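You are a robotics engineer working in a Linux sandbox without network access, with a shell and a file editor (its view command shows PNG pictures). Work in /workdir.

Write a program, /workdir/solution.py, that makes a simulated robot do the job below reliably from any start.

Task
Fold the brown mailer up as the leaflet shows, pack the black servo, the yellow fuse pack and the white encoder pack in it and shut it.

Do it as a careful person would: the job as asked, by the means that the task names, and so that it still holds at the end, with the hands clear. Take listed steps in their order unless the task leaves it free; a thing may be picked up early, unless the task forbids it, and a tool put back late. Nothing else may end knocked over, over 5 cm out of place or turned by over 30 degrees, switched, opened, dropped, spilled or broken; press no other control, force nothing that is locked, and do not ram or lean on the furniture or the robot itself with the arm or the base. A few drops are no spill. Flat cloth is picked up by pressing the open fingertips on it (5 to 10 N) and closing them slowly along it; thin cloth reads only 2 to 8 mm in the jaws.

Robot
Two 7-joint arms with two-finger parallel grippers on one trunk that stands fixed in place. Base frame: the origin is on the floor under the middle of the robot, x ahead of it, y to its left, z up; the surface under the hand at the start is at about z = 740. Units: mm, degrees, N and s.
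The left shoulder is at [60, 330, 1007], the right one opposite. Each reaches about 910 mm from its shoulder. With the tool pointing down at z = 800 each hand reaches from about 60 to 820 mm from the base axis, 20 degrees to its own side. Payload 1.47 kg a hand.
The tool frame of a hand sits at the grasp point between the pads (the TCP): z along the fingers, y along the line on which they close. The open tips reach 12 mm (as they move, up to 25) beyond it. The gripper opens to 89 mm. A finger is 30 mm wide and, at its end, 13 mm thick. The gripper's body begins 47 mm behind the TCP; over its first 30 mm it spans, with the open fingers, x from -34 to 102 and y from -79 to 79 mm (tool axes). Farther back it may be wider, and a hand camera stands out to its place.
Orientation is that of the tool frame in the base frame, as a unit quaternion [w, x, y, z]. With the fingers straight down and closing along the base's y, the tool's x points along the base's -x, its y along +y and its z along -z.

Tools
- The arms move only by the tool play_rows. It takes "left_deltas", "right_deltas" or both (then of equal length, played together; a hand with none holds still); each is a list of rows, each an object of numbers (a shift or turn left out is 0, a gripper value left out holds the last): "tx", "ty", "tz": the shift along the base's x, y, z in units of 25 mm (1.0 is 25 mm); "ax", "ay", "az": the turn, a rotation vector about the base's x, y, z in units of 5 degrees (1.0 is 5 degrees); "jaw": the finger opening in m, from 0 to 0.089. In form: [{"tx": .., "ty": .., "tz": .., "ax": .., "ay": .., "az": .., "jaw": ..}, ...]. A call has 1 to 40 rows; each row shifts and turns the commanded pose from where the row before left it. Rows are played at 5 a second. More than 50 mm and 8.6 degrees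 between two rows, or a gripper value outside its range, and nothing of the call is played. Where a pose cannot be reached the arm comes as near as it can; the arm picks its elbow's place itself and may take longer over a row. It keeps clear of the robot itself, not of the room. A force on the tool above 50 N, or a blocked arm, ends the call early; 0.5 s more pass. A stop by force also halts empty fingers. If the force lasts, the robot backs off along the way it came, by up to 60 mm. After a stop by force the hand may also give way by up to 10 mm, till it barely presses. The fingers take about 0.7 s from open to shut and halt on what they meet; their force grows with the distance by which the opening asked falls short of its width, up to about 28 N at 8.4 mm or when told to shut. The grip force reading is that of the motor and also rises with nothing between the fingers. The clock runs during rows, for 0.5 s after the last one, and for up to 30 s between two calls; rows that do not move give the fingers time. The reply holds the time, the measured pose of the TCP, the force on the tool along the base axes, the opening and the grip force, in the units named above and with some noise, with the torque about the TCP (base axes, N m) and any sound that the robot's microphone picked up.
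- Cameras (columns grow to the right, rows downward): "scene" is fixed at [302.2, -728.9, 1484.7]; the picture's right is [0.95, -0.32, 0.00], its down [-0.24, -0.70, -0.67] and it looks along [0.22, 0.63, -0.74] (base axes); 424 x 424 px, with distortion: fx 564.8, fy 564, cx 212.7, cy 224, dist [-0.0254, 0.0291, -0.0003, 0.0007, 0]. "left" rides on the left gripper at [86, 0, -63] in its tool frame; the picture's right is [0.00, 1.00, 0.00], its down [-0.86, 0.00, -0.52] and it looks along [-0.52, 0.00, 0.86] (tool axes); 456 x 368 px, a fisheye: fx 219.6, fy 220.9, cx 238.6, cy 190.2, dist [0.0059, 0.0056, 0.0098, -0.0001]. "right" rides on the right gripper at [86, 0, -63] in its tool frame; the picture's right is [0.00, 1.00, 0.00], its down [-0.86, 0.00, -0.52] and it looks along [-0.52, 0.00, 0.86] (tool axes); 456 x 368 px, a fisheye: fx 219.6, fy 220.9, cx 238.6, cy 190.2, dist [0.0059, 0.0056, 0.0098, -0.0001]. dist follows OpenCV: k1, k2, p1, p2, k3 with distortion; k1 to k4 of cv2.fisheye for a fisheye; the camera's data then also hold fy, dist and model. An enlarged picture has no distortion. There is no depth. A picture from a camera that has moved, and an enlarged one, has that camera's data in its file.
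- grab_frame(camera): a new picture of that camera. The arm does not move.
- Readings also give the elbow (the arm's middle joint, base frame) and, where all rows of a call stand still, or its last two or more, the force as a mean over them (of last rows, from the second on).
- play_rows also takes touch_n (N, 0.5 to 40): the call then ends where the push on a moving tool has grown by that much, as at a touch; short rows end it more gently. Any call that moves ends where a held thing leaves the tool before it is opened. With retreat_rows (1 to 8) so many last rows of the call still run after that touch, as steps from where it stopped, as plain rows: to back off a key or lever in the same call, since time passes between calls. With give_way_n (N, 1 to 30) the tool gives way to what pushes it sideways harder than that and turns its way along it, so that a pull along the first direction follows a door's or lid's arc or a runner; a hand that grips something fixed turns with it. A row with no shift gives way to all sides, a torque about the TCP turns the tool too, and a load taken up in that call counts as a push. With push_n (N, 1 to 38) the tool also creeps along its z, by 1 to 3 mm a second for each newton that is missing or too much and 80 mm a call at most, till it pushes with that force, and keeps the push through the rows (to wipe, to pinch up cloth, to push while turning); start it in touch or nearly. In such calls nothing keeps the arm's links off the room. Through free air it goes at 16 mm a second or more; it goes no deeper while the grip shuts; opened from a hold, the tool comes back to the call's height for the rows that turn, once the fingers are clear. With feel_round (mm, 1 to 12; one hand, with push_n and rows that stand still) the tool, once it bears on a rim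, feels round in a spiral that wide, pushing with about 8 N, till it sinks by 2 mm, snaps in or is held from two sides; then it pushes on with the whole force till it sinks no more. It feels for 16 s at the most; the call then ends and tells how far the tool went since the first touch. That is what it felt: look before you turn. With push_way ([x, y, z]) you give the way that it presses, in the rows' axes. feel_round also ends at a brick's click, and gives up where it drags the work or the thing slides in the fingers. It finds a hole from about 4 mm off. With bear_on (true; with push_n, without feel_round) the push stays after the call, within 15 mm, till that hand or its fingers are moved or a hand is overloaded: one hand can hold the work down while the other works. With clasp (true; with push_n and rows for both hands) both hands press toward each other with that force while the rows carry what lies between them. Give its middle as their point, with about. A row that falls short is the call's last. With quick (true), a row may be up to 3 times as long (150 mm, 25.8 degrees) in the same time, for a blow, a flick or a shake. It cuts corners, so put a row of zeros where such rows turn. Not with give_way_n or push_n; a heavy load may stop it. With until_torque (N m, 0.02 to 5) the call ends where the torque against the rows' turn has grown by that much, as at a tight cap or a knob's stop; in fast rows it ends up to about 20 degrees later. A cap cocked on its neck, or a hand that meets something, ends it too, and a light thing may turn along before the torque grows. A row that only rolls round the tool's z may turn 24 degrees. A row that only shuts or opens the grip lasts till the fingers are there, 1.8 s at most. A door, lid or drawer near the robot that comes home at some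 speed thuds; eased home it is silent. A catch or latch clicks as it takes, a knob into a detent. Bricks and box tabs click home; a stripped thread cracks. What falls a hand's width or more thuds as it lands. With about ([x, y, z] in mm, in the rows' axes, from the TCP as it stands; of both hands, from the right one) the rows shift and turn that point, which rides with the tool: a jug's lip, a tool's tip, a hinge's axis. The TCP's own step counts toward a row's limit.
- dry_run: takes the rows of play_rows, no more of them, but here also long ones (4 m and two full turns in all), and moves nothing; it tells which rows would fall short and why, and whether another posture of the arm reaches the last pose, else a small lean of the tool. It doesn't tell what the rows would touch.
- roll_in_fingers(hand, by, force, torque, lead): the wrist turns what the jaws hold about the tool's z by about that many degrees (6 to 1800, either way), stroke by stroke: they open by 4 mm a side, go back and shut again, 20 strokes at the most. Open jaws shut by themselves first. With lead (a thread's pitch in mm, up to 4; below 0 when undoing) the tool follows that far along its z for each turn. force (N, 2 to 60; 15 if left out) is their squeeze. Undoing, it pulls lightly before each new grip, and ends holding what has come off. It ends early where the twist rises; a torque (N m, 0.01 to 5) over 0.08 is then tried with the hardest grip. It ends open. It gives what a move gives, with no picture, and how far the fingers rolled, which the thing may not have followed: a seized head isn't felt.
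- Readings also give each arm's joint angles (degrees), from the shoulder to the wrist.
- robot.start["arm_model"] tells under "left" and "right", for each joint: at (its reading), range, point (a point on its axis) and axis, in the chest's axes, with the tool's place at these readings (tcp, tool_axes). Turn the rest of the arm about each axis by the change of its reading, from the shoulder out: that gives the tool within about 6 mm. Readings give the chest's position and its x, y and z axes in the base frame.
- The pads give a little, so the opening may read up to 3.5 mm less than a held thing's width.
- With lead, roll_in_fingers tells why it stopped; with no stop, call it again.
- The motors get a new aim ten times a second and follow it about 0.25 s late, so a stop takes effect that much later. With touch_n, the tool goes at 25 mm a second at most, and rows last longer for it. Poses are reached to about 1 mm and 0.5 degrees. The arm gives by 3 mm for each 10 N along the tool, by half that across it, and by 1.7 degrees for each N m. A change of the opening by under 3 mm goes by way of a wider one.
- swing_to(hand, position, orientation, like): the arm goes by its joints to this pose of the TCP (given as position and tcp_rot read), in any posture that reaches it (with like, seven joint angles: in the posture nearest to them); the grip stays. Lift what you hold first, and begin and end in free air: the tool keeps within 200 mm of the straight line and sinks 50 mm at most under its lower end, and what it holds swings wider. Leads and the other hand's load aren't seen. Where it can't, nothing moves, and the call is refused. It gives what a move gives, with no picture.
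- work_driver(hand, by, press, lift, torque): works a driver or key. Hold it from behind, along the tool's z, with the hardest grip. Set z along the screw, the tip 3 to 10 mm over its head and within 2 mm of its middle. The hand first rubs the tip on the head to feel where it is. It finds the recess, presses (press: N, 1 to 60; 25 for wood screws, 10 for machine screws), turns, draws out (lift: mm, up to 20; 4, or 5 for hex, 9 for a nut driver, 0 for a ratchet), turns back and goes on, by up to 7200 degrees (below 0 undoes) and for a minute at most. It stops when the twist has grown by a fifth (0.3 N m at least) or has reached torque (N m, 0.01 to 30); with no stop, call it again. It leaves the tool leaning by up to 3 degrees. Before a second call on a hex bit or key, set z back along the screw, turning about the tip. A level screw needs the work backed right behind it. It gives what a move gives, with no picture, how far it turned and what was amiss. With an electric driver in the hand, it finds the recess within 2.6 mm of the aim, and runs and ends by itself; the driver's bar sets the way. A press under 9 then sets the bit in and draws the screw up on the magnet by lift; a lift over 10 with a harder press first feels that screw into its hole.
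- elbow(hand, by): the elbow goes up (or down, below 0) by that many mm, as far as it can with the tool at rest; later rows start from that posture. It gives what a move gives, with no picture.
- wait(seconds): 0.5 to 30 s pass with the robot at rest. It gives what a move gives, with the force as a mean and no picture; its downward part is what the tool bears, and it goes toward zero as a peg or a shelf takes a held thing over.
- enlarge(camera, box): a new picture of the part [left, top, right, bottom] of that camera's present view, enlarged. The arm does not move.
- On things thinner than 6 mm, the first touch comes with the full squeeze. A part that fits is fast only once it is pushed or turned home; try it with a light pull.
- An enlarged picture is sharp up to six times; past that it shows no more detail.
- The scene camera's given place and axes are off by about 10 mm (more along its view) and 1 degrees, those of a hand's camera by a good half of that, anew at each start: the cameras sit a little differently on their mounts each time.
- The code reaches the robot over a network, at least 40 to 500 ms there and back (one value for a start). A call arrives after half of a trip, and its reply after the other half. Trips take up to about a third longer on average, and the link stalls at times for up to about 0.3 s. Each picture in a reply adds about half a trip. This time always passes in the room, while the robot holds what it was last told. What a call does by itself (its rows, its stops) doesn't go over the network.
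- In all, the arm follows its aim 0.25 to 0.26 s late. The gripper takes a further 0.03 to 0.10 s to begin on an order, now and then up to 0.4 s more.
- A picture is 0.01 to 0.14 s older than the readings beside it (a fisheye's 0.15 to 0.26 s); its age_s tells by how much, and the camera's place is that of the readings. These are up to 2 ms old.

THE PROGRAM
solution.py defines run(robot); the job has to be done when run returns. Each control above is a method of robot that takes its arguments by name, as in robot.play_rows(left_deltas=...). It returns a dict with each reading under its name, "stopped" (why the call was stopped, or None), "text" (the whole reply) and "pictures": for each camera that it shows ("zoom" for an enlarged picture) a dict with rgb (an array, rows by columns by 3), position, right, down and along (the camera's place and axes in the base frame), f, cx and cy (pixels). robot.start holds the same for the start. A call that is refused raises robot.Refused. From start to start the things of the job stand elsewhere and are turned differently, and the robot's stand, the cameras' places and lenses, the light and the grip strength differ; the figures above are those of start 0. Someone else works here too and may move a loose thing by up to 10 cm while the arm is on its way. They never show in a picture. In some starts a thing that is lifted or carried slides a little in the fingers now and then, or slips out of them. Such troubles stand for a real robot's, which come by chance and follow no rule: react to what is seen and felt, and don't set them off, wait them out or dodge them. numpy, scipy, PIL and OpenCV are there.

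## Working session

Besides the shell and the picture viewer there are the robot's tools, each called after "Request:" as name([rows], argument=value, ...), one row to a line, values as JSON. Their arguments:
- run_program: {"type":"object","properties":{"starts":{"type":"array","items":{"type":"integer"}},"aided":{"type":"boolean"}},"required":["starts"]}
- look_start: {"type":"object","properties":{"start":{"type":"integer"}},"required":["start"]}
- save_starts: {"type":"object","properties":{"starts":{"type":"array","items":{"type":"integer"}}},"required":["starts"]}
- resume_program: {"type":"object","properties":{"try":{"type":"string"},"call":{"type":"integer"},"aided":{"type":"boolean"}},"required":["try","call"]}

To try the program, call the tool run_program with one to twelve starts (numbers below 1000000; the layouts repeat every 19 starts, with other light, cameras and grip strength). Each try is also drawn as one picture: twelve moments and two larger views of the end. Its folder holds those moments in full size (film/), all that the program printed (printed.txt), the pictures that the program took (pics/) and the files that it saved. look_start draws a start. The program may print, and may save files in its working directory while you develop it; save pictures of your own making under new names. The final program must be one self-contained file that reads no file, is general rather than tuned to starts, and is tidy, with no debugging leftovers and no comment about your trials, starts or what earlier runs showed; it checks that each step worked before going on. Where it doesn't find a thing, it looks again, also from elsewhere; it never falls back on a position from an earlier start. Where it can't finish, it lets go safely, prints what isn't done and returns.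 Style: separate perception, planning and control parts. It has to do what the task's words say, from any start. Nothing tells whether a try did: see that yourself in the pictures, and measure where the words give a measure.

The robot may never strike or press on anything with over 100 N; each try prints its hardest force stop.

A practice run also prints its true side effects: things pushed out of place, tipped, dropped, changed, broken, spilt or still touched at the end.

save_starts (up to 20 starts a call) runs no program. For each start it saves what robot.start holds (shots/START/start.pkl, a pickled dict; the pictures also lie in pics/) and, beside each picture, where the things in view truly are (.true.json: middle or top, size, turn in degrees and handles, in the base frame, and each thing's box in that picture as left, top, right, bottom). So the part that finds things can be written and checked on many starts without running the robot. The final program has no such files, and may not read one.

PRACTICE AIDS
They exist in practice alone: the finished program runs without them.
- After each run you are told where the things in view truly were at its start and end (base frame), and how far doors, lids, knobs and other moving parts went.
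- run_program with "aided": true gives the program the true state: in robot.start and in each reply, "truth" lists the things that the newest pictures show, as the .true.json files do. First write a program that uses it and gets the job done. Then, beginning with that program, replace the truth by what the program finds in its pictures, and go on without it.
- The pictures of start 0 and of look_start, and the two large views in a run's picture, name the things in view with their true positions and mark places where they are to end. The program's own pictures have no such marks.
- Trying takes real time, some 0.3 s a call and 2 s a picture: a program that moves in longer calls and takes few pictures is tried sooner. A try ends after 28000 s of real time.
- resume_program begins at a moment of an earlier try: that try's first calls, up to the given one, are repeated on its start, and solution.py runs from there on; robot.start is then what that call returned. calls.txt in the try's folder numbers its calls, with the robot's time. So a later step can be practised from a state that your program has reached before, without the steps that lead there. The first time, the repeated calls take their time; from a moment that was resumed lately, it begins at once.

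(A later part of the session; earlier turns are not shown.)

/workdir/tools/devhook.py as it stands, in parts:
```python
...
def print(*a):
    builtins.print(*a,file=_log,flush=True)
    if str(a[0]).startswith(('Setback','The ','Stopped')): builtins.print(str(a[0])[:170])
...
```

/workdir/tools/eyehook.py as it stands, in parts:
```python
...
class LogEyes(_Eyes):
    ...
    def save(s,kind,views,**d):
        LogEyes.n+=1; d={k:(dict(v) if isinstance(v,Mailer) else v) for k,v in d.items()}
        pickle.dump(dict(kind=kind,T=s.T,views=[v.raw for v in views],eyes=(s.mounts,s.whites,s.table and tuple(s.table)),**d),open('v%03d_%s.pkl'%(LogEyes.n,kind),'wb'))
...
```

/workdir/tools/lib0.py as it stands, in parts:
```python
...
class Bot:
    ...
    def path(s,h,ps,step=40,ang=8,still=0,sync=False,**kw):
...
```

```bash
cd /workdir; sed -n 330,650p src/50_job.py
```

```text
                continue

            def pose(angle):
                return ear_pose(hand, self.box, end, angle)

            first = max(0, self.box[name] - 15)
            start = pose(first).moved(toward_edge, 0, 0)
            self.go(hand, start.moved(0, 55 * s, 45) if end == "back" else start.moved(0, 0, 60), step=25)
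            self.go(hand, start, step=18)
            self.go(hand, *sweep(pose, first, 168 if end == "back" else 165), step=12, still=15)
            self.go(hand, *sweep(pose, 165, 70), step=15)
            self.go(hand, pose(70).moved(-15 if end == "back" else 0, 30 * s, 65), step=25)
            self.expect({name: 92})
        self.release(holder)
        self.expect({"front wall": 86})
        self.come({hand: stand_off()})
        self.look(f"{hand} front ear", f"{hand} back ear", "back wall")

    def hold_lid(self, holder):
        self.pinch(holder, lid_pinch(holder, self.box), 50)

    def roll_side(self, hand, attempt):
        holder, s = OTHER[hand], SIDE[hand]
        is_rolled = self.box[f"{hand} inner wall"] > 30
        cage = caging_poses(hand, is_rolled and self.box[f"{hand} outer wall"] < 75)

        def stand_off():
            if is_rolled:
                return cage[0].backed(90)
            return flap_pose(hand, self.box, 19).backed(130).moved(0, 18 * s, 0)

        self.approach(lambda: {holder: lid_pinch(holder, self.box).backed(80).opened(50),
                               hand: stand_off()}, "back wall")
        self.hold_lid(holder)
        self.go(holder, *sweep(lambda a: lid_pinch(holder, self.box.but({"back wall": a})),
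                               self.box["back wall"], 89), step=12, still=3)
        self.expect({"back wall": 89})
        self.look()
        if not is_rolled:
            self.roll_flap(hand)
        self.lock_side(hand, cage)
        self.release(holder, 90)
        self.expect({**side_angles(hand, "standing"), "back wall": 86,
                     f"{hand} front ear": 89.5, f"{hand} back ear": 89.5})
        self.come({hand: watch_pose(hand)})
        self.look(hand, "back wall")
        if self.arms.clicks and self.box[f"{hand} outer wall"] > 80:
            self.done.add(hand)
            self.arms.clicks = 0

    def roll_flap(self, hand):
        """The hand that holds the lid tilts the box, and the other gets under the flap and rolls it."""
        holder, s = OTHER[hand], SIDE[hand]
        level = self.arms.aim[holder]
        far_edge = self.box.origin + self.box.axes @ Y * -88 * s

        def flap(angle):
            return flap_pose(hand, self.box, angle)

        def tilt(*angles):
            self.arms.follow(holder, [level.turned(turn(self.box.axes @ X * s, angle), far_edge)
                                      for angle in angles], still=2)

        tilt(4.5, 9)
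        self.go(hand, flap(19).moved(0, 18 * s, 0).backed(90), flap(19).moved(0, 8 * s, 0))
        self.go(hand, flap(31), step=8, still=1)
        tilt(4.5, 0)
        self.go(hand, *sweep(flap, 31, 90), step=15, still=2)
        self.go(hand, roll_pose(hand, self.box, -15), step=8)
        self.go(hand, *sweep(lambda a: roll_pose(hand, self.box, a), -15, 85), step=10, still=2)

    def lock_side(self, hand, cage):
        """Swings the inner wall home and presses its tabs into their slots."""
        self.to_open[hand] = 80
        *closing, shut = closing_poses(hand)
        self.go(hand, *cage, step=6)
        for pose, step in zip(closing, (6, 4, 4, 4)):
            self.go(hand, pose, step=step)
        self.go(hand, shut.opened(0), still=3)
        self.arms.grip(hand, self.to_open.pop(hand), still=2)
        self.arms.shift(hand, 0, 0, 115)
        self.arms.grip(hand, 0)
        top = wall_top_press(hand)
        self.go(hand, top.moved(0, 0, 10), step=20, still=2)
        self.go(hand, top.moved(0, 0, -12), step=2, touch_n=14)
        self.lift_off(hand, 80)

    # ---- Packing

    def hand_for(self, spot):
        return "left" if spot[1] > self.box["y"] else "right"

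    def neighbours(self, name):
        return [thing for thing in self.things.values() if thing.name not in self.done | {name}]

    def lane(self, hand, pose):
        """A pose like the given one and level with it, but well to the side of the box."""
        u = self.box.from_base(pose.p)[0]
        point = self.box.origin + self.box.axes @ [min(u, 200), 270 * SIDE[hand], 150]
        more = max(0, least_heading(hand, point) + 5 - wound(hand, pose))
        return Pose(point, turn(Z, more * SIDE[hand]) @ pose.R, None)

    def look_for(self, name, spot, height):
        """Looks at a spot of the table from above; gives the thing if it is to be seen there."""
        hand = self.hand_for(spot)
        pose = sighting_pose(hand, spot, height)
        self.bring({OTHER[hand]: rest_pose(OTHER[hand])})
        self.arms.travel({hand: self.clear_way(hand, self.lane(hand, self.arms.aim[hand]))})
        if self.arms.is_twisted(hand):
            self.withdraw(hand)
        self.arms.travel({hand: [self.lane(hand, pose)]})
        self.arms.travel({hand: self.clear_way(hand, pose)})
        return self.eyes.find_thing(name, self.eyes.views([hand]), self.box)

    def search_table(self, name, last_seen):
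        """Looks over the whole table, beginning where the thing was last seen."""
        spots = search_spots(self.box, self.eyes.table)
        for spot in sorted(spots, key=lambda spot: np.linalg.norm(spot - last_seen)):
            thing = self.look_for(name, spot, 210)
            if thing:
                return thing
        return None

    def place(self, name, thing, last_seen):
        """Notes where a thing has been seen; if it hasn't, it is searched for."""
        thing = thing or self.search_table(name, last_seen)
        if thing is None:
            raise Setback(f"the {name} isn't to be seen")
        self.things[name] = thing

    def sight(self, name):
        """Looks at a thing from close above, and tells which hand is to take it."""
        for _ in range(4):
            spot = self.things[name].foot
            thing = self.look_for(name, spot, 150)
            self.place(name, thing, spot)
            if thing and np.linalg.norm(thing.foot - spot) < 60:
                return self.hand_for(spot)
        raise Setback(f"the {name} doesn't stay where it was seen")

    def pick(self, hand, name, choices):
        """Takes the thing with the first of the grasps that is free and in reach, if any is."""
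        for _ in range(4):
            thing = self.things[name]
            for grasp in sorted(choices(thing), key=lambda g: wound(hand, g.pose) > 200):
                pose = grasp.pose.opened(min(grasp.width + 24, 85))
                way = [pose.backed(75), pose]
                if (0 < wound(hand, way[0]) - least_heading(hand, way[0].p) < 330
                        and clearance(self.arms.route(hand, way), self.box, self.neighbours(name)) > 6
                        and self.arms.reaches(hand, way)):
                    break
            else:
                return None
            self.arms.travel({hand: way[:1]})
            seen = self.eyes.find_thing(name, self.eyes.views([hand]), self.box)
            if seen is None:
                raise Setback(f"the {name} is no longer where it was seen")
            self.things[name] = seen
            if (np.linalg.norm(seen.foot - thing.foot) < 12 and abs(wrap(seen.yaw - thing.yaw, 180)) < 9
                    and seen.size == thing.size):
                break
        else:
            raise Setback(f"the {name} doesn't stay where it was seen")
        pose = pose.moved(seen.foot - thing.foot)
        self.arms.follow(hand, [pose.backed(45)])
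        if self.arms.follow(hand, [pose], step=5, touch_n=6):
            raise Setback(f"a finger met something beside the {name}")
        self.picked_at[hand] = pose
        self.arms.grip(hand, 0, still=2)
        self.check_held(hand, name, grasp)
        return grasp

    def check_held(self, hand, name, grasp):
        if not grasp.width - 9 < self.arms.width(hand) < grasp.width + 7:
            raise Setback(f"the {name} isn't in the fingers")

    def lower(self, hand, pose):
        """Lowers what a hand carries until it rests, and lets go of it."""
        pose = pose.opened(None)
        self.arms.follow(hand, [pose.backed(4), pose.moved(0, 0, -3)], step=5, touch_n=3, carrying=True)
        if self.arms.aim[hand].p[2] > pose.p[2] + 30:
            raise Setback("what the hand carries has met something too soon")
        self.arms.grip(hand, self.arms.width(hand) + 9)
        del self.picked_at[hand]
        self.arms.follow(hand, [self.arms.aim[hand].backed(95)], step=20)

    def carry(self, hand, name, grasp, way, pose):
        self.arms.shift(hand, 0, 0, 85, step=20, carrying=True)
        self.arms.travel({hand: [goal.opened(None) for goal in way + [pose.backed(85)]]}, carrying=True)
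        self.check_held(hand, name, grasp)
        self.lower(hand, pose)

    def put_back(self, hand):
        """Returns what a hand carries to where it was taken from."""
        pose = self.picked_at[hand].opened(None)
        if self.arms.width(hand) < 10:
            del self.picked_at[hand]
            self.arms.follow(hand, [self.arms.aim[hand].backed(70).opened(None)], step=20)
            return
        if np.linalg.norm(self.arms.aim[hand].p - pose.p) > 20:
            self.arms.follow(hand, [self.arms.aim[hand].backed(50).opened(None)], step=20)
            self.arms.travel({hand: self.clear_way(hand, pose.backed(70))})
        self.lower(hand, pose)

    def park(self, name):
        """Puts a thing at a free and handy place on the table."""
        hand = self.sight(name)
        spots = parking_spots(hand, self.things[name], self.neighbours(name), self.places, self.eyes.table)
        if not spots:
            raise Setback(f"there is no free place for the {name}")
        ways = (False,) if name == "black servo" else (False, True)
        grasp = self.pick(hand, name, lambda thing: [
            grasp for leans in ((0,), (18, -18), (35, -35)) for lengthwise in ways
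            for grasp in grasps(hand, thing, lengthwise, leans)])
        if grasp is None:
            raise Setback(f"the {name} can't be reached")
        pose = parking_pose(hand, name, spots[0], grasp)
        self.carry(hand, name, grasp, [], pose)
        self.place(name, self.eyes.find_thing(name, self.eyes.views([hand]), self.box), pose.p)

    def is_in_box(self, name, *hands):
        self.come({hand: inspection_pose(hand) for hand in hands})
        self.look()
        return self.eyes.is_packed(name, self.box)

    def pack(self, name, attempt):
        slot = SLOTS[name]
        if (name in self.stage and self.is_in_box(name, *HANDS)
                or self.stage.get(name) == "set in" and not self.search_table(name, self.box.origin)):
            self.done.add(name)
            return
        for other in self.neighbours(name):
            if attempt and np.linalg.norm(other.foot - self.things[name].foot) < 85:
                self.park(other.name)
        for _ in range(2):
            hand = self.sight(name)
            grasp = self.pick(hand, name, lambda thing: grasps(
                hand, thing, slot.lengthwise, (slot.lean, slot.lean + 10)))
            if grasp is not None:
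                break
            self.park(name)
        else:
            raise Setback(f"the {name} can't be reached")
        pose = self.box.to_base(slot_pose(hand, slot, grasp))
        way = [self.lane(hand, self.arms.aim[hand]), self.lane(hand, pose.backed(85))]
        self.stage[name] = "lifted"
        self.carry(hand, name, grasp, way, pose)
        self.stage[name] = "set in"
        if self.is_in_box(name, hand):
            self.done.add(name)

    # ---- The lid

    def fold_wing(self, hand, attempt):
        holder, name = OTHER[hand], f"{hand} lid wing"

        def pose(angle):
            return wing_pose(hand, self.box, angle)

        def start():
            return pose(max(0, self.box[name] - 15)).moved(16, 0, 0)

        self.approach(lambda: {holder: lid_pinch(holder, self.box).backed(80).opened(50),
                               hand: start().backed(80)}, "back wall")
        self.hold_lid(holder)
        self.look()
        self.go(hand, start(), step=20)
        self.go(hand, *sweep(pose, max(0, self.box[name] - 15), 165), step=12, still=15)
        self.go(hand, *sweep(pose, 165, 70), step=15)
        self.go(hand, pose(70).backed(70))
        self.release(holder, 90)
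        self.expect({name: 92})
        self.look(name)

    def bend_tuck(self, attempt):
        hand, holder = "right", "left"
        self.approach(lambda: {holder: side_pinch(holder, self.box).backed(70).opened(32),
                               hand: tuck_pinch(hand, self.box).backed(90).opened(40)}, "back wall")
        self.pinch(holder, side_pinch(holder, self.box), 32, 10)
        self.arms.shift(holder, 0, 0, -1)
        self.look()
        self.pinch(hand, tuck_pinch(hand, self.box), 40)
        rest = self.box["lid"]

        def pose(angle):
            return tuck_pinch(hand, self.box.but({"lid": rest - 0.07 * angle, "tuck flap": angle}))

        self.go(hand, *sweep(pose, self.box["tuck flap"], 102 + 4 * attempt), step=15, still=12)
        self.go(hand, *sweep(pose, 102, 48), step=15, still=1)
        self.release(hand, 60)
        self.release(holder, 70)
        self.expect({"tuck flap": 47, "back wall": 84})
        self.withdraw(holder)
        self.look("tuck flap", "back wall")

    def shut(self, attempt):
        hand, holder, hold = "right", "left", side_press("left")

        def stand_off():
            return shutting_strokes(hand, self.box)[0][0][0].backed(45)

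        loose = ["lid"] * (lid_gap(self.box) < HALF_OPEN) + ["tuck flap"] * (lid_gap(self.box) > AJAR)
        self.approach(lambda: {holder: hold.moved(10, 45, 95), hand: stand_off()}, *loose)
        self.go(holder, hold.moved(0, 8, 25))
        self.press(holder, hold, 13)
        for poses, step in shutting_strokes(hand, self.box):
            self.go(hand, *poses, step=step, still=2)
        self.arms.wait(9 + 7 * attempt)
        self.lift_off(hand, 80)
        self.lift_off(holder, 60)
        self.expect({"lid": 177 - self.box["back wall"], "tuck flap": 88})
        self.come({side: watch_pose(side) for side in HANDS})
        self.look("lid")
        if lid_gap(self.box) < 8:
            self.done.add("shut")
        elif lid_gap(self.box) > AJAR:
            self.expect({"tuck flap": 45})


def run(robot):
    Job(robot).carry_out()
```

```bash
cd /workdir; ls runs/064_start106 runs/064_start106/pics runs/064_start106/film | head -120; cat runs/064_start106/calls.txt | tail -60 | cut -c1-200
```

```text
runs/064_start106:
calls.txt
film
film.png
pics
printed.txt
solution.py

runs/064_start106/film:
00_0s.png
01_65s.png
02_103s.png
03_147s.png
04_208s.png
05_299s.png
06_425s.png
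07_595s.png
08_814s.png
09_959s.png
10_1125s.png
11_1265s.png

runs/064_start106/pics:
000_left.json
000_left.png
000_right.json
000_right.png
000_scene.json
000_scene.png
005_left.json
005_left.png
006_right.json
006_right.png
009_right.json
009_right.png
011_left.json
011_left.png
018_left.json
018_left.png
022_left.json
022_left.png
038_left.json
038_left.png
039_right.json
039_right.png
045_left.json
045_left.png
049_left.json
049_left.png
061_left.json
061_left.png
067_left.json
067_left.png
074_left.json
074_left.png
080_left.json
080_left.png
086_left.json
086_left.png
092_left.json
092_left.png
098_left.json
098_left.png
104_left.json
104_left.png
110_left.json
110_left.png
116_left.json
116_left.png
122_left.json
122_left.png
128_left.json
128_left.png
133_left.json
133_left.png
140_left.json
140_left.png
141_right.json
141_right.png
146_right.json
146_right.png
150_right.json
150_right.png
161_right.json
161_right.png
165_left.json
165_left.png
166_right.json
166_right.png
176_left.json
176_left.png
177_right.json
177_right.png
183_left.json
183_left.png
184_right.json
184_right.png
198_left.json
198_left.png
199_right.json
199_right.png
202_left.json
202_left.png
203_right.json
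203_right.png
221_left.json
221_left.png
222_right.json
222_right.png
229_left.json
229_left.png
230_right.json
230_right.png
238_left.json
238_left.png
239_right.json
239_right.png
256_left.json
256_left.png
257_right.json
562 1133.3 s play_rows
563 1134.4 s play_rows
564 1135.7 s play_rows
565 1135.9 s grab_frame
566 1144.7 s play_rows
567 1146.0 s play_rows
568 1147.7 s play_rows
569 1149.4 s play_rows
570 1149.5 s grab_frame
571 1157.7 s play_rows
572 1159.4 s play_rows
573 1160.8 s play_rows
574 1161.9 s play_rows
575 1162.1 s grab_frame
576 1167.1 s play_rows
577 1168.2 s play_rows
578 1169.3 s play_rows
579 1170.6 s play_rows
580 1170.8 s grab_frame
581 1179.2 s play_rows
582 1180.5 s play_rows
583 1182.1 s play_rows
584 1183.8 s play_rows
585 1184.0 s grab_frame
586 1192.8 s play_rows
587 1194.5 s play_rows
588 1196.1 s play_rows
589 1197.2 s play_rows
590 1197.4 s grab_frame
591 1202.2 s play_rows
592 1203.3 s play_rows
593 1204.4 s play_rows
594 1205.6 s play_rows
595 1205.8 s grab_frame
596 1213.9 s play_rows
597 1215.2 s play_rows
598 1216.9 s play_rows
599 1218.6 s play_rows
600 1218.7 s grab_frame
601 1226.5 s play_rows
602 1228.2 s play_rows
603 1229.9 s play_rows
604 1231.0 s play_rows
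605 1231.1 s grab_frame
606 1235.2 s play_rows
607 1236.3 s play_rows
608 1237.4 s play_rows
609 1238.7 s play_rows
610 1238.8 s grab_frame
611 1246.2 s play_rows
612 1247.5 s play_rows
613 1249.1 s play_rows
614 1250.8 s play_rows
615 1251.0 s grab_frame
616 1259.6 s play_rows
617 1260.5 s play_rows
618 1261.9 s play_rows
619 1262.8 s play_rows
620 1263.6 s play_rows
621 1264.5 s play_rows
```

View /workdir/runs/064_start106/film.png

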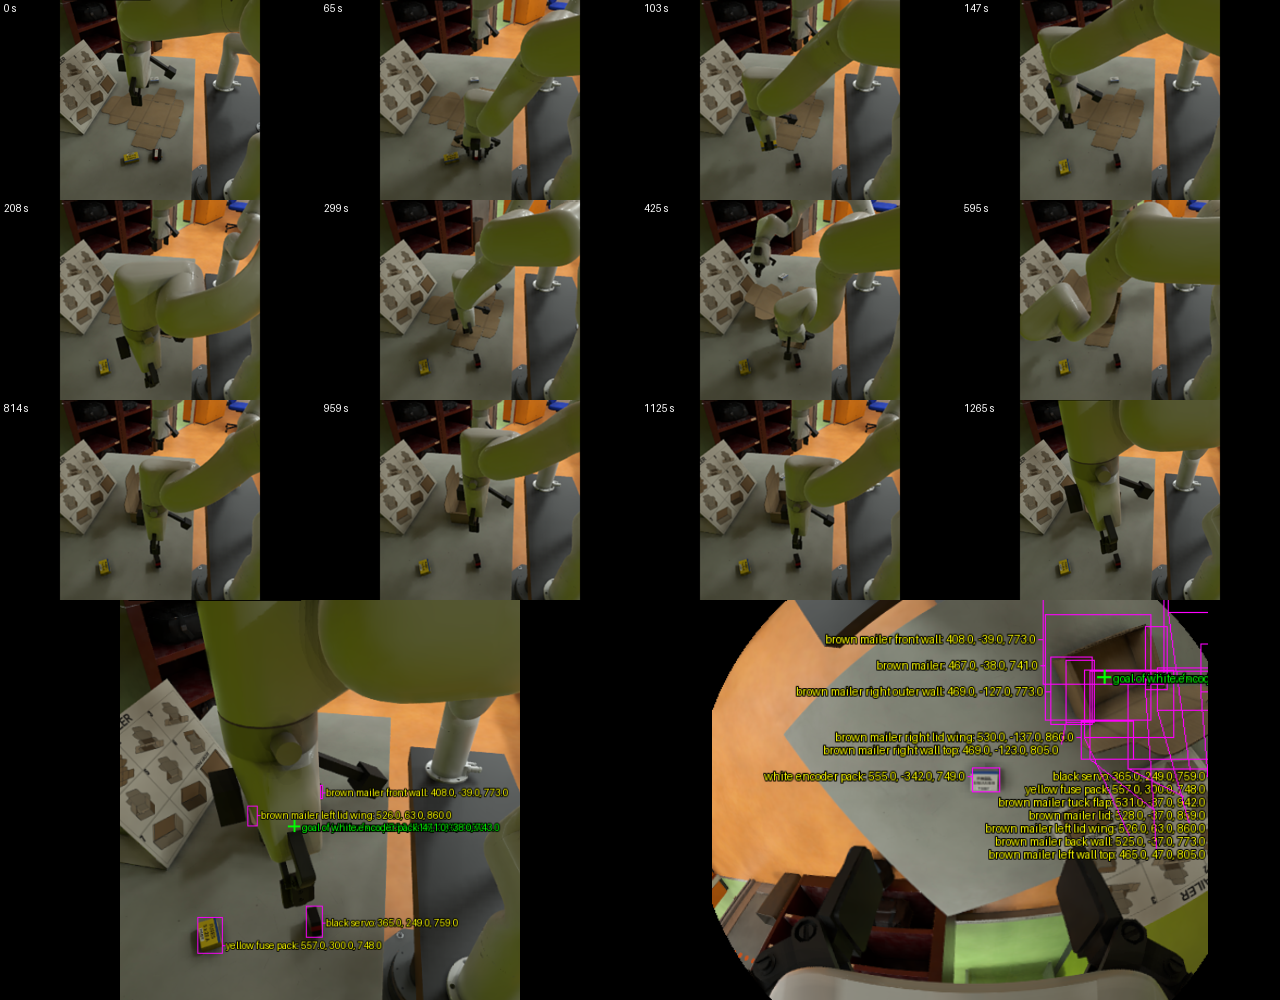

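```bash
cd /workdir; python3 - <<'E'
from PIL import Image, ImageDraw
import glob,os
fs=sorted(glob.glob('runs/064_start106/pics/*_left.png'))
print([os.path.basename(f)[:3] for f in fs])
sel=[f for f in fs if int(os.path.basename(f)[:3]) in (18,22,38,45,49,61,67,74,80,86,92,98)]
W=Image.new('RGB',(456*4,368*3))
for i,f in enumerate(sel):
    im=Image.open(f).convert('RGB'); ImageDraw.Draw(im).text((5,5),os.path.basename(f),fill=(255,0,0)); W.paste(im,(456*(i%4),368*(i//4)))
W.save('tmp/m106a.png')
E
cat src/30_planning.py | sed -n 1,390p
```

```text
['000', '005', '011', '018', '022', '038', '045', '049', '061', '067', '074', '080', '086', '092', '098', '104', '110', '116', '122', '128', '133', '140', '165', '176', '183', '198', '202', '221', '229', '238', '256', '261', '271', '290', '298', '304', '323', '331', '336', '361', '366', '372', '398', '404', '409', '415', '420', '425', '430', '436', '441', '446', '451', '457', '462', '468', '474', '479', '485', '490', '495', '500', '506', '511', '516', '521', '526', '532', '538', '544', '549', '554', '560', '565', '570', '575', '580', '586', '591', '596', '601', '607', '614', '619', '624', '629', '634', '639', '645', '650', '655', '660', '665', '671']


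# =============================================================================================
# Planning: hand poses, in the mailer's frame unless said otherwise
# =============================================================================================

def sweep(pose_at, *angles):
    """Poses along a fold, through the given angles in turn."""
    return [pose_at(a) for first, last in zip(angles, angles[1:])
            for a in np.linspace(first, last, int(abs(last - first) / 8) + 2)[1:]]


def at_least_high(pose, height):
    """In the base frame: the pose, raised to a height over the table if it is lower."""
    return pose.moved(0, 0, max(0, TABLE_Z + height - pose.p[2]))


def overview_pose(hand, x):
    """In the base frame: high over the hand's half of the table."""
    return Pose(np.array([max(x, 360), 170 * SIDE[hand], 1010.0]), hand_axes(hand), 89)


def rest_pose(hand, heading=30):
    """In the base frame: high ahead of the shoulder, where the arm is free to turn."""
    return Pose(np.array([440, 310 * SIDE[hand], 980.0]), hand_axes(hand, heading), None)


def survey_pose(hand, box):
    """In the base frame: over the blank, looking to the hand's own side."""
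    return Pose(box.origin + [20, 90 * SIDE[hand], 185], hand_axes(hand, 90), 89)


def sighting_pose(hand, spot, height=150):
    """In the base frame: the camera looks at a spot of the table from the shoulder's side."""
    way = from_shoulder(hand, spot)
    point = spot - way * max(0, 1 - 660 / np.linalg.norm(way)) + Z * height
    return Pose(point, hand_axes(hand, max(0, least_heading(hand, point) + 8)), 89)


def search_spots(box, table):
    """Spots on both sides of the mailer, from above which the whole table can be seen."""
    return [np.array([x, box["y"] + y, TABLE_Z]) for x in (max(table.edge + 80, 370), table.edge + 290)
            for y in (250, 420, -250, -480)]


def watch_pose(hand):
    return Pose(np.array([-70, 130 * SIDE[hand], 190.0]), hand_axes(hand, ahead=-10), 0)


def inspection_pose(hand):
    return Pose(np.array([5, 125 * SIDE[hand], 190.0]), hand_axes(hand), 0)


# ---- Pressing the blank onto the table

def drag_pose(hand, box):
    """In the base frame: the fingertips are on the hand's side flap."""
    return tips_at(box.origin + box.axes @ [0, 130 * SIDE[hand], CARD], hand_axes(hand, 28))


def back_wall_press(hand):
    return touching([98, 15 * SIDE[hand], CARD], hand_axes(hand, 180, 5, 15), -Z)


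def base_press(hand):
    return touching([46, 15 * SIDE[hand], CARD], hand_axes(hand, 180, 12), -Z, 50)


def flap_press(hand):
    return touching([0, 200 * SIDE[hand], CARD], hand_axes(hand, 270, 0, 20), -Z, 70)


# ---- Front and back wall

def under_edge(hand, edge, outward, jaw):
    """A finger on whose side the front edge rests; it stays steep while low, beside the stand."""
    R = hand_axes(hand, 0, ramp(edge[2], [0, 40], [-20, -32]), outward)
    return touching(edge + R[:, 2] * ramp(edge[2], [0, 40], [19, 14]), R, X, jaw)


def lift_pose(hand, angle):
    """Lifts the front edge so that the blank bends at the back wall's crease."""
    edge = np.array([56 - 175 * cos(angle), 25 * SIDE[hand], 175 * sin(angle)])
    return under_edge(hand, edge, ramp(angle, [0, 70], [0, 10]), 40)


def front_wall_pose(hand, box, angle):
    box, v = box.but({"front wall": angle}), 25 * SIDE[hand]
    outward = ramp(angle, [0, 110], [5, 20])
    if angle < 58:
        return under_edge(hand, box.spot("front wall", -119, v)[0], outward, 0)
    point, axes = box.spot("front wall", -107, v)
    R = hand_axes(hand, 0, ramp(angle, [60, 120], [-30, -23]), outward)
    return touching(point, R, axes[:, 2])


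def back_wall_pose(hand, box, angle):
    """Hooks under the tuck flap from the side, then pushes it on over the base."""
    box, s, R = box.but({"back wall": angle}), SIDE[hand], hand_axes(hand, 270, 0, 45)
    if angle >= 90:
        point, axes = box.spot("tuck flap", 251, 50 * s)
        return touching(point, R, axes[:, 2])
    point, axes = box.spot("tuck flap", 251, 72 * s)
    way = unit(np.cross(axes[:, 0], R[:, 2]))
    return touching(point + R[:, 2] * 30, R, way * np.sign(way @ axes[:, 2]))


# ---- Pinches that hold the box

def front_pinch(hand, box):
    point, axes = box.spot("front wall", -83, 45 * SIDE[hand], CARD / 2)
    pose = tips_at(point, axes @ frame([1, -SIDE[hand] * tan(22), 0], Y * SIDE[hand]))
    return pose.turned(box.rock, HEEL)


def corner_pinch(hand, box, panel, u, v):
    """Takes a panel that stands up slantwise, over its upper corner."""
    s = SIDE[hand]
    point, axes = box.spot(panel, u, v * s, CARD / 2)
    return tips_at(point, axes @ frame([-1, -s, 0], [1, -s, 0]))


def lid_pinch(hand, box):
    return corner_pinch(hand, box, "lid", 215, 41)


def tuck_pinch(hand, box):
    return corner_pinch(hand, box, "tuck flap", 259, 38)


def side_pinch(hand, box):
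    return tips_at([-18, 84.7 * SIDE[hand], 40], hand_axes(hand, 0, -30))


# ---- Ears and wings

def ear_pose(hand, box, end, angle):
    """The back wall yields while its ear is pushed, so there the hand leans well clear of the lid wing."""
    name, wall = f"{hand} {end} ear", box["back wall"]
    if end == "back":
        keys, wall = [0, 35, 65, 100, 165], ramp(angle, [0, 20, 95, 150], [wall, 76, 78, wall])
        tilts = [86, 88, 53, 32, 35], [-8, -44, -42, -27, -20], [44, 33, 33, 22, 15]
        u = ramp(angle, keys, [89, 77, 79, 80, 80])
    else:
        keys, u = [0, 90, 165], -80
        tilts = [90, 50, 35], [-12, -8, 0], [15, 15, 15]
    point, axes = box.but({name: angle, "back wall": wall}).spot(name, u, 125 * SIDE[hand])
    return touching(point, hand_axes(hand, *(ramp(angle, keys, t) for t in tilts)), axes[:, 2])


def wing_pose(hand, box, angle):
    name, s, swing = f"{hand} lid wing", SIDE[hand], ramp(angle, [0, 90, 165], [-5, 25, 48])
    R = frame([cos(35) * sin(swing), -s * cos(35) * cos(swing), -sin(35)], Z)
    point, axes = box.but({name: angle}).spot(name, 182, 117 * s)
    return touching(point, R, axes[:, 2])


# ---- Side walls

def flap_pose(hand, box, angle):
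    """Raises a side flap as a whole, a finger under its end."""
    s, keys, name = SIDE[hand], [15, 60, 90], f"{hand} inner wall"
    R = hand_axes(hand, *(ramp(angle, keys, t) for t in ([70, 40, 12], [0, -8, -14], [30, 28, 3])))
    box, u = box.but({f"{hand} outer wall": angle}), ramp(angle, keys, [-25, -20, -12])
    if angle >= 60:
        point, axes = box.spot(name, u, 200 * s)
        return touching(point, R, axes[:, 2])
    way = unit(np.cross(X, R[:, 2]))
    return touching(box.spot(name, u, 222.5 * s)[0] + R[:, 2] * 22, R, way * np.sign(way[2]))


def roll_pose(hand, box, angle):
    """The inner finger of the open hand pushes the inner wall over."""
    name = f"{hand} inner wall"
    box = box.but({f"{hand} outer wall": 91, f"{hand} wall top": angle / 2, name: angle / 2})
    point = box.spot(name, 0, 200 * SIDE[hand])[0] + [0, 36.5 * SIDE[hand], 2]
    return tips_at(point, hand_axes(hand, ramp(angle, [0, 60], [12, 0]), -14), 60)


def straddle(hand, inner, outer, ahead):
    """The hand astride a side, its fingertips ending at two points given by v and z."""
    (v, z), (across, rise) = np.add(inner, outer) / 2, np.subtract(outer, inner)
    R = hand_axes(hand, 0, ahead, np.degrees(np.arctan2(-rise, across)))
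    return tips_at([0, v * SIDE[hand], z], R, np.hypot(across, rise))


def caging_poses(hand, sprung):
    """Gets a rolled side between the fingers; one that has sprung outward is raised on the way."""
    tips = [((37.3, 60.2), (100, 60.2))]
    if sprung:
        tips = [((100, 70), (152, 40)), ((72, 73), (118, 50)), ((44, 66), (92, 56))]
    return [straddle(hand, inner, outer, -14) for inner, outer in tips]


def closing_poses(hand):
    """The hand comes down astride the side and closes, so that the inner wall swings home."""
    return [straddle(hand, (inner, z), (90, z), ahead) for inner, z, ahead in (
        (44.4, 42.2, -14), (50.1, 24.8, -10), (57.9, 15.6, -10), (70.8, 16.1, -10), (79.7, 15.6, -10))]


def wall_top_press(hand):
    return touching([-5, 83 * SIDE[hand], 68], hand_axes(hand, 0, -10), -Z)


# ---- The lid

TUCK_IN = 111
ROOF = 36
AJAR, HALF_OPEN = 32, 70


def astride(hand, front, back):
    """The open hand whose fingertips' inner edges end at two points of the plane v = 0."""
    span = back - front
    R = frame(np.cross(span, -Y), -SIDE[hand] * Y)
    return tips_at((front + back) / 2 + Y * 15 * SIDE[hand], R, np.linalg.norm(span))


def lid_points(box, lid, tuck):
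    """Where the fingers bear on the tuck flap and on the lid."""
    box = box.but({"lid": lid, "tuck flap": tuck})
    return box.spot("tuck flap", 267, 0)[0], box.spot("lid", 191, 0)[0]


def tuck_push(hand, box, lid, tuck):
    front = lid_points(box, lid, tuck)[0] + X * ramp(lid + tuck, [88, 96], [6.5, 0])
    return astride(hand, front, front + X * ramp(tuck, [92, TUCK_IN], [62, 48]))


def side_press(hand):
    """The fingertips' edge lies nearly level across a side wall, out of the lid wing's way."""
    return touching([36, 81.5 * SIDE[hand], 74.5], hand_axes(hand, 278, 31, 27), -Y * SIDE[hand])


def bending_poses(hand, box):
    """One finger bends the tuck flap in, till flap and lid stand like a roof between the fingers."""
    lid, tuck, keys = box["lid"] + 1, box["tuck flap"], [0, 16, 60, 90]
    lids, tucks = [lid, lid, lid + (ROOF - lid) / 4, ROOF], [tuck - 16, tuck, 90, TUCK_IN]
    return [tuck_push(hand, box, ramp(k, keys, lids), ramp(k, keys, tucks)) for k in np.linspace(0, 90, 16)]


def buckling_poses(hand, box, leant):
    """Makes that roof of a lid that is half open, by pushing the flap's edge toward the lid's hinge."""
    def below_edge(state):
        return state.spot("tuck flap", 286, 0)[0] - Z * 8

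    bent = leant.but({"lid": ROOF, "tuck flap": 127})
    start, middle = below_edge(box) - X * 8, below_edge(leant.but({"lid": 39, "tuck flap": 100}))
    return [astride(hand, start, start + [87, 0, 11]), astride(hand, middle, middle + [87, 0, 6]),
            astride(hand, below_edge(bent), bent.spot("lid", 164, 0)[0] + X * 2),
            astride(hand, *lid_points(leant, ROOF, TUCK_IN))]


def lowering_poses(hand, box):
    """Lowers that roof till the tuck flap's edge is inside the front wall."""
    lids = np.linspace(ROOF, 159 - box["back wall"], 8)
    return [astride(hand, *lid_points(box, lid, TUCK_IN)) for lid in lids]


def pressing_poses(hand, box):
    """The front finger leaves the tuck flap and the other presses the lid home."""
    front, back = lid_points(box, 159 - box["back wall"], TUCK_IN)
    free = np.array([-68, 0, 80.0])
    poses = [astride(hand, front + (free - front) * k, back) for k in (0.25, 0.5, 0.75, 1)]
    for level in (169, 175, 180):
        back = lid_points(box, level - box["back wall"], TUCK_IN)[1]
        poses.append(astride(hand, np.array([-68, 0, back[2]]), back))
    return poses


def lid_gap(box):
    return 180 - box["lid"] - box["back wall"]


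def shutting_strokes(hand, box):
    """Poses, each lot with its rows' length, that shut a lid which is ajar, upright or half open."""
    if lid_gap(box) < AJAR:
        press = pressing_poses(hand, box)
        return [([press[3].backed(35)], 40), (press[3:4], 15), (press[4:], 3)]
    if lid_gap(box) > HALF_OPEN:
        leant, roof = box, bending_poses(hand, box)
    else:
        leant = box.but({"back wall": 84})
        roof = buckling_poses(hand, box, leant)
    lower, press = lowering_poses(hand, leant), pressing_poses(hand, leant)
    return [(roof[:1], 40), (roof[1:], 8), (lower, 8), (press[:4], 6), (press[4:], 3)]


# ---- Packing

Slot = namedtuple("Slot", "u v lengthwise lean")
SLOTS = {"black servo": Slot(3, -38, False, 8), "yellow fuse pack": Slot(27, 28, True, 15),
         "white encoder pack": Slot(-20, 28, True, 0)}
Grasp = namedtuple("Grasp", "pose lengthwise width lean height")


def grasps(hand, thing, lengthwise, leans):
    """Grasps from above, in the base frame; the wrist leans toward the camera's side."""
    width = thing.size[0 if lengthwise else 1]
    for lean in leans:
        height = max(5.0, thing.size[2] - 25) + 15 * abs(sin(lean))
        for half_turn in (0, 180):
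            yaw = wrap(thing.yaw + 90 * lengthwise, 180) + half_turn
            R = turn(Z, yaw) @ hand_axes(hand, 0, -lean)
            yield Grasp(tips_at(thing.foot + Z * height, R, width), lengthwise, width, lean, height)


def parking_pose(hand, name, spot, grasp):
    """In the base frame: sets a thing down so turned that it is easily taken for packing."""
    heading = 30 if grasp.lengthwise == SLOTS[name].lengthwise else 120
    R = turn(Z, heading * SIDE[hand]) @ hand_axes(hand, 0, -grasp.lean)
    return tips_at([*spot, TABLE_Z + grasp.height], R, grasp.width)


def slot_pose(hand, slot, grasp):
    """Sets a thing down on its inner edge, so that the finger's link clears the side wall."""
    tilt = 11 * np.sign(slot.v)
    point = [slot.u, slot.v, CARD + grasp.height + grasp.width / 2 * abs(sin(tilt))]
    return tips_at(point, turn(X, tilt) @ hand_axes(hand, 0, -grasp.lean), grasp.width)


def clearance(poses, box, things=()):
    """How near a hand at these base-frame poses comes to the mailer's raised parts and to things."""
    points = np.vstack([PANEL_POINTS[name] @ R.T + t for name, (R, t) in box.placed().items()]
                       + [thing.rim for thing in things])
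    points, least = points[points[:, 2] > TABLE_Z + 5], np.inf
    for pose in poses:
        low, high = hand_blocks(89 if pose.jaw is None else pose.jaw)
        local = ((points - pose.p) @ pose.R)[:, None]
        outside = np.maximum(0, np.maximum(low - local, local - high))
        least = np.linalg.norm(outside, axis=2).min(initial=least)
    return least


# ---- Where the mailer is worked on

OVERHANG = 24
HANDY_X = 470
FLAT = np.vstack(list(PANEL_POINTS.values()))
ELBOW_ROOM = np.array([(u, v, 0) for s in (1, -1) for u, v in
                       [(u, 250 * s) for u in (-50, -25, 0, 25)] + [(60, 200 * s)]
                       + [(u, v * s) for u in (20, 100) for v in (120, 170)]], float)
HOOK_ROOM = np.array([(250, -v, 0) for v in range(80, 240, 30)], float)


def on_table(box, points):
    return (points @ box.axes.T + box.origin)[:, :2]


def swept_points(start, at_edge, at_back, at_work):
    """Points of the table over which the blank or a low hand will pass."""
    swept = [on_table(at_back, HOOK_ROOM), on_table(at_work, ELBOW_ROOM)]
    for first, last, points in ((start, at_edge, FLAT), (at_edge, at_back, FLAT),
                                (at_back, at_work, FLAT[FLAT[:, 0] < 60])):
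        swept += [on_table(first.toward(last, share), points) for share in np.linspace(0, 1, 8)]
    return np.vstack(swept)


def in_the_way(x, y, swept, margin=48):
    return np.hypot(*(swept - [x, y]).T).min() < margin


Places = namedtuple("Places", "at_edge at_back at_work swept")


def choose_places(start, table, things):
    """Where the front wall is raised, where the back wall, and where the box is finished."""
    plans = []
    for y_edge, y in itertools.product(range(-100, 41, 20), range(-40, 41, 20)):
        edge, far = table.edge_at(y_edge), table.far
        if y_edge > ramp(edge, [230, 380], [-70, 45]) or y_edge < ramp(edge, [280, 380], [-100, -40]):
            continue
        at_edge = Mailer(x=edge + 119 - OVERHANG, y=y_edge, yaw=table.edge_yaw)
        at_work = Mailer(x=max(min(HANDY_X, far - 230), edge + 80), y=y, yaw=0)
        at_back = at_work.but({"x": max(min(at_work["x"], far - 305), at_edge["x"])})
        swept = swept_points(start, at_edge, at_back, at_work)
        blocking = sum(in_the_way(thing.x, thing.y, swept) for thing in things)
        plans.append((blocking * 100 + abs(y + 10) + abs(y - y_edge) / 2, len(plans),
                      Places(at_edge, at_back, at_work, swept)))
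    return min(plans)[2]


def parking_spots(hand, thing, others, places, table):
    """Free places on the hand's side of the table, the handiest first."""
    handy = places.at_work.origin[:2] + [90, 300 * SIDE[hand]]
    spots = [handy + shift for shift in itertools.product(range(-200, 121, 20), range(-120, 161, 20))]
    spots = [spot for spot in spots if not in_the_way(*spot, places.swept, 65) and table.holds(spot, 50)
             and all(np.hypot(*(spot - other.foot[:2])) > 105 for other in others)]
    return sorted(spots, key=lambda spot: np.hypot(*(spot - handy))
                  + 0.3 * np.hypot(*(spot - thing.foot[:2])))
```

View /workdir/tmp/m106a.png

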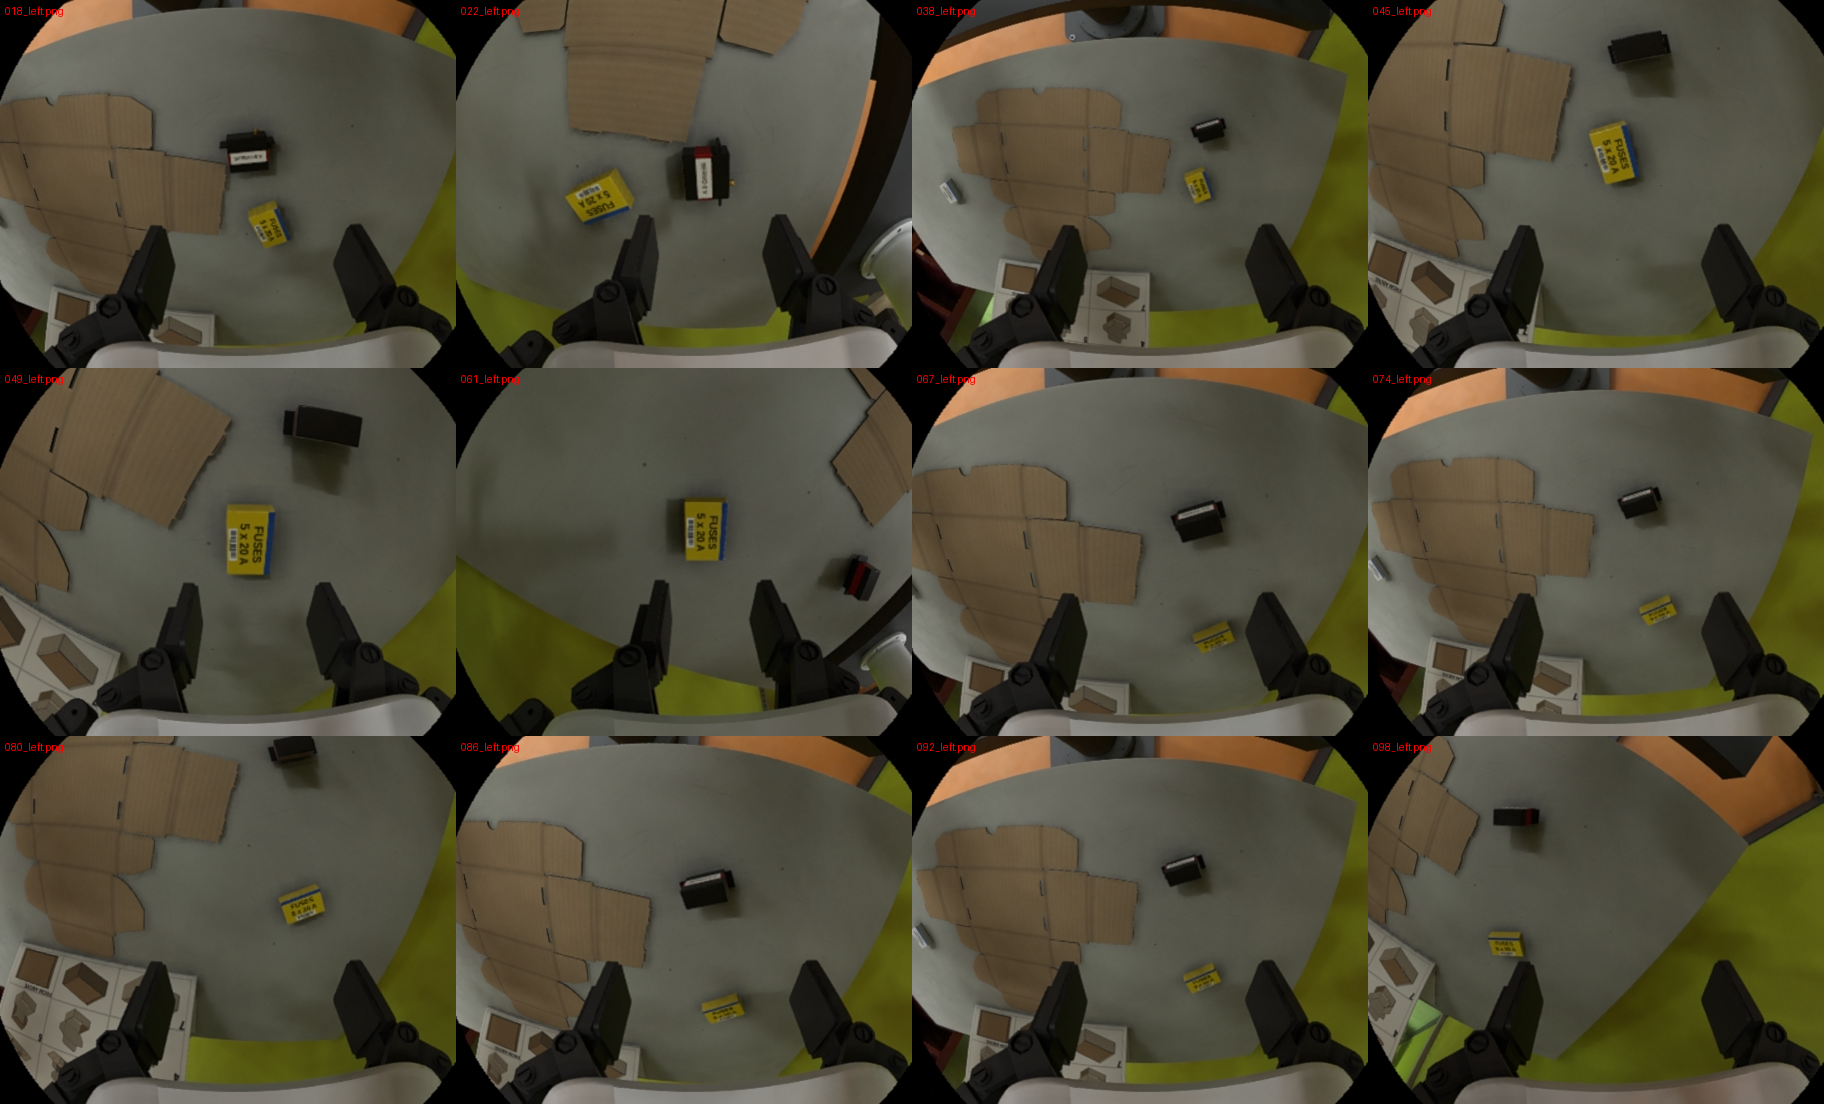

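```bash
cd /workdir; cat src/40_control.py; cat runs/064_start106/pics/436_left.json; ls tools; cat tools/mk.sh
```

```text
# =============================================================================================
# Control
# =============================================================================================

class Arms:
    """Plays paths of base-frame poses and keeps track of what has been commanded."""

    ROWS = 40

    def __init__(self, robot):
        self.robot, self.reply = robot, robot.start
        self.aim = {hand: self.pose(hand) for hand in HANDS}
        self.heading = {hand: split_axes(hand, self.aim[hand].R)[1] for hand in HANDS}
        self.clicks = 0

    def pose(self, hand):
        w, x, y, z = self.reply[f"{hand}_tcp_rot"]
        return Pose(np.array(self.reply[f"{hand}_position"], float),
                    Rotation.from_quat([x, y, z, w]).as_matrix(), self.width(hand))

    def width(self, hand):
        return float(self.reply[f"{hand}_gripper_width"])

    def force(self, hand):
        return np.array(self.reply.get(f"{hand}_mean force", self.reply[f"{hand}_contact_force"]))

    def wait(self, seconds):
        self.note(self.robot.wait(seconds=seconds))

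    def note(self, reply):
        self.reply = reply
        self.clicks += sum(line.count("click") for line in reply["text"].splitlines()
                           if line.startswith("heard"))

    def set_aim(self, hand, pose):
        self.aim[hand] = pose
        self.heading[hand] += wrap(split_axes(hand, pose.R)[1] - self.heading[hand])

    @staticmethod
    def spaced(start, poses, step, degrees):
        """The poses, with as many between them as the rows' lengths call for."""
        spaced = []
        for goal in poses:
            shift, spin = goal.p - start.p, rotation_vector(goal.R @ start.R.T)
            count = int(max(np.linalg.norm(shift) / step, np.linalg.norm(spin) / degrees)) + 1
            spaced += [Pose(start.p + shift * k, turn(spin, k) @ start.R, goal.jaw)
                       for k in np.arange(1, count + 1) / count]
            start = goal
        return spaced

    @staticmethod
    def rows(start, poses):
        rows = []
        for before, after in zip([start] + poses, poses):
            values = [*(after.p - before.p) / 25, *rotation_vector(after.R @ before.R.T) / 5]
            row = {key: round(float(value), 5) for key, value
                   in zip(("tx", "ty", "tz", "ax", "ay", "az"), values) if abs(value) > 1e-5}
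            if after.jaw is not None and (after is not before):
                row["jaw"] = float(np.clip(after.jaw, 0, 89)) / 1000
            rows.append(row)
        return rows

    def play(self, paths, carrying=False, leeway=16, **options):
        """Plays one pose a row for each given hand. Tells whether a touch ended it."""
        count = max(map(len, paths.values()))
        paths = {hand: path + path[-1:] * (count - len(path)) for hand, path in paths.items()}
        done = 0
        while done < count:
            part = {hand: path[done:done + self.ROWS] for hand, path in paths.items()}
            rows = {f"{hand}_deltas": self.rows(self.aim[hand], part[hand]) for hand in part}
            self.note(self.robot.play_rows(**rows, **options))
            stopped = self.reply["stopped"]
            played = int(stopped.split("row ")[1].split()[0]) if stopped else self.ROWS
            for hand in part:
                for pose in part[hand][:played]:
                    self.set_aim(hand, pose)
                if stopped:
                    self.set_aim(hand, self.pose(hand))
            if not stopped:
                done += played
                self.check_reached(paths, leeway)
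            elif "as much as was asked" in stopped:
                return True
            elif "held thing left" in stopped and not carrying:
                paths = {hand: self.spaced(self.aim[hand], path[done + played - 1:], 40, 8.4)
                         + path[-1:] for hand, path in paths.items()}
                done, count = 0, max(map(len, paths.values()))
            else:
                raise Setback(stopped)
        return False

    def check_reached(self, hands, leeway):
        short = [hand for hand in hands if np.linalg.norm(self.pose(hand).p - self.aim[hand].p) > leeway]
        if short and "out of reach" in self.reply["text"]:
            for hand in hands:
                self.set_aim(hand, self.pose(hand))
            raise Setback(f"the {short[0]} hand fell short")

    def follow(self, hand, poses, step=40, degrees=8.3, still=0, **options):
        path = self.spaced(self.aim[hand], poses, step, degrees)
        return self.play({hand: path + path[-1:] * still}, **options)

    def shift(self, hand, *shift, **options):
        return self.follow(hand, [self.aim[hand].moved(*shift).opened(None)], **options)

    def grip(self, hand, jaw, still=1):
        self.follow(hand, [self.aim[hand].opened(jaw)], still=still)

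    def route(self, hand, goals):
        """A path through free air on which the wrist turns only within its range."""
        start, heading, path = self.aim[hand], self.heading[hand], []
        for goal in goals:
            lean, new_lean = split_axes(hand, start.R)[0], split_axes(hand, goal.R)[0]
            new = wound(hand, goal)
            count = int(max(np.linalg.norm(goal.p - start.p) / 42,
                            np.hypot(new - heading, np.linalg.norm(new_lean - lean)) / 8)) + 1
            path += [Pose(start.p + (goal.p - start.p) * k,
                          turn(lean + (new_lean - lean) * k)
                          @ hand_axes(hand, heading + (new - heading) * k), goal.jaw)
                     for k in np.arange(1, count + 1) / count]
            start, heading = goal, new
        return self.spaced(self.aim[hand], path, 48, 8.5)

    def travel(self, goals, **options):
        """Takes each given hand through its goals in free air and lets it come to rest."""
        paths = {hand: self.route(hand, goals[hand]) for hand in goals}
        self.play({hand: path + path[-1:] for hand, path in paths.items()}, leeway=35, **options)
        for hand in goals:
            self.set_aim(hand, self.pose(hand))

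    def reaches(self, hand, goals):
        """Whether the arm reaches the goals with some way to spare."""
        path = self.route(hand, [goal.moved(unit(from_shoulder(hand, goal.p)) * 22) for goal in goals])
        path = path[::-(len(path) // self.ROWS + 2)][::-1]
        reply = self.robot.dry_run(**{f"{hand}_deltas": self.rows(self.aim[hand], path)})
        return "fall short" not in reply["text"]

    def is_twisted(self, hand):
        """Whether the arm has drifted far from the posture with the elbow straight up."""
        angles = self.reply[f"{hand}_joint angles"]
        return max(abs(angles[2]), abs(angles[4])) > 55

    def swing(self, hand, pose):
        """Goes by the joints to a pose that points down, with the elbow straight up."""
        inward, heading = bearing(hand, pose.p), wound(hand, pose)
        x, y, z, w = Rotation.from_matrix(pose.R).as_quat().tolist()
        self.note(self.robot.swing_to(
            hand=hand, position=pose.p.tolist(), orientation=[w, x, y, z],
            like=[inward, -18, 0, 127, 0, 70, float(heading + inward - 180)]))
        self.heading[hand] = heading
        self.set_aim(hand, self.pose(hand))

    def touch_down(self, hand, pose, newtons=3):
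        """Lowers the hand until it meets something at about the given pose."""
        self.follow(hand, [pose.moved(0, 0, 7)])
        if not self.follow(hand, [pose.moved(0, 0, -8)], step=3, touch_n=newtons):
            raise Setback(f"the {hand} hand met nothing to press on")

    def bear_down(self, hand, newtons):
        """Keeps a push downward, with no pull to the side."""
        give = np.zeros(2)
        for still in (6, 3, 3, 3):
            rows = [{"tx": float(give[0]) / 75, "ty": float(give[1]) / 75}] * 3 + [{}] * still
            self.note(self.robot.play_rows(**{f"{hand}_deltas": rows}, push_n=newtons,
                                           push_way=[0, 0, -1], bear_on=True))
            give = self.force(hand)[:2] / 2
            if np.linalg.norm(give) < 0.75:
                break
        self.set_aim(hand, self.pose(hand))
        if self.force(hand)[2] < newtons / 3:
            raise Setback(f"the {hand} hand has slipped off what it pressed on")
{"position": [279.0, 241.4, 952.3], "right": [-0.0963, 0.9953, -0.0043], "down": [0.8496, 0.0845, 0.5207], "along": [0.5186, 0.0465, -0.8537], "f": 219.6, "cx": 238.6, "cy": 190.2, "fy": 220.9, "dist": [0.0059, 0.0056, 0.0098, -0.0001], "model": "fisheye", "age_s": 0.205}cache.pkl
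chk.py
devhook.py
ds.py
ed.py
errs.py
eyehook.py
faults.py
last.sh
lib0.py
lib1.py
mk.sh
mkcache.py
mock.py
mont.py
rect.py
scan.py
sect.sh
shutlog.py
state.py
summ.py
t_ear.py
t_inbox.py
t_things.py
t_track.py
t_track2.py
truthhook.py
cd /workdir
case "$1" in
 truth) cat src/*.py tools/devhook.py tools/truthhook.py;;
 dev) cat src/*.py tools/devhook.py tools/eyehook.py;;
 *) cat src/*.py;;
esac > solution.py
[ -n "$2" ] && cat $2 >> solution.py
python3 -c "import ast;ast.parse(open('solution.py').read())"
```

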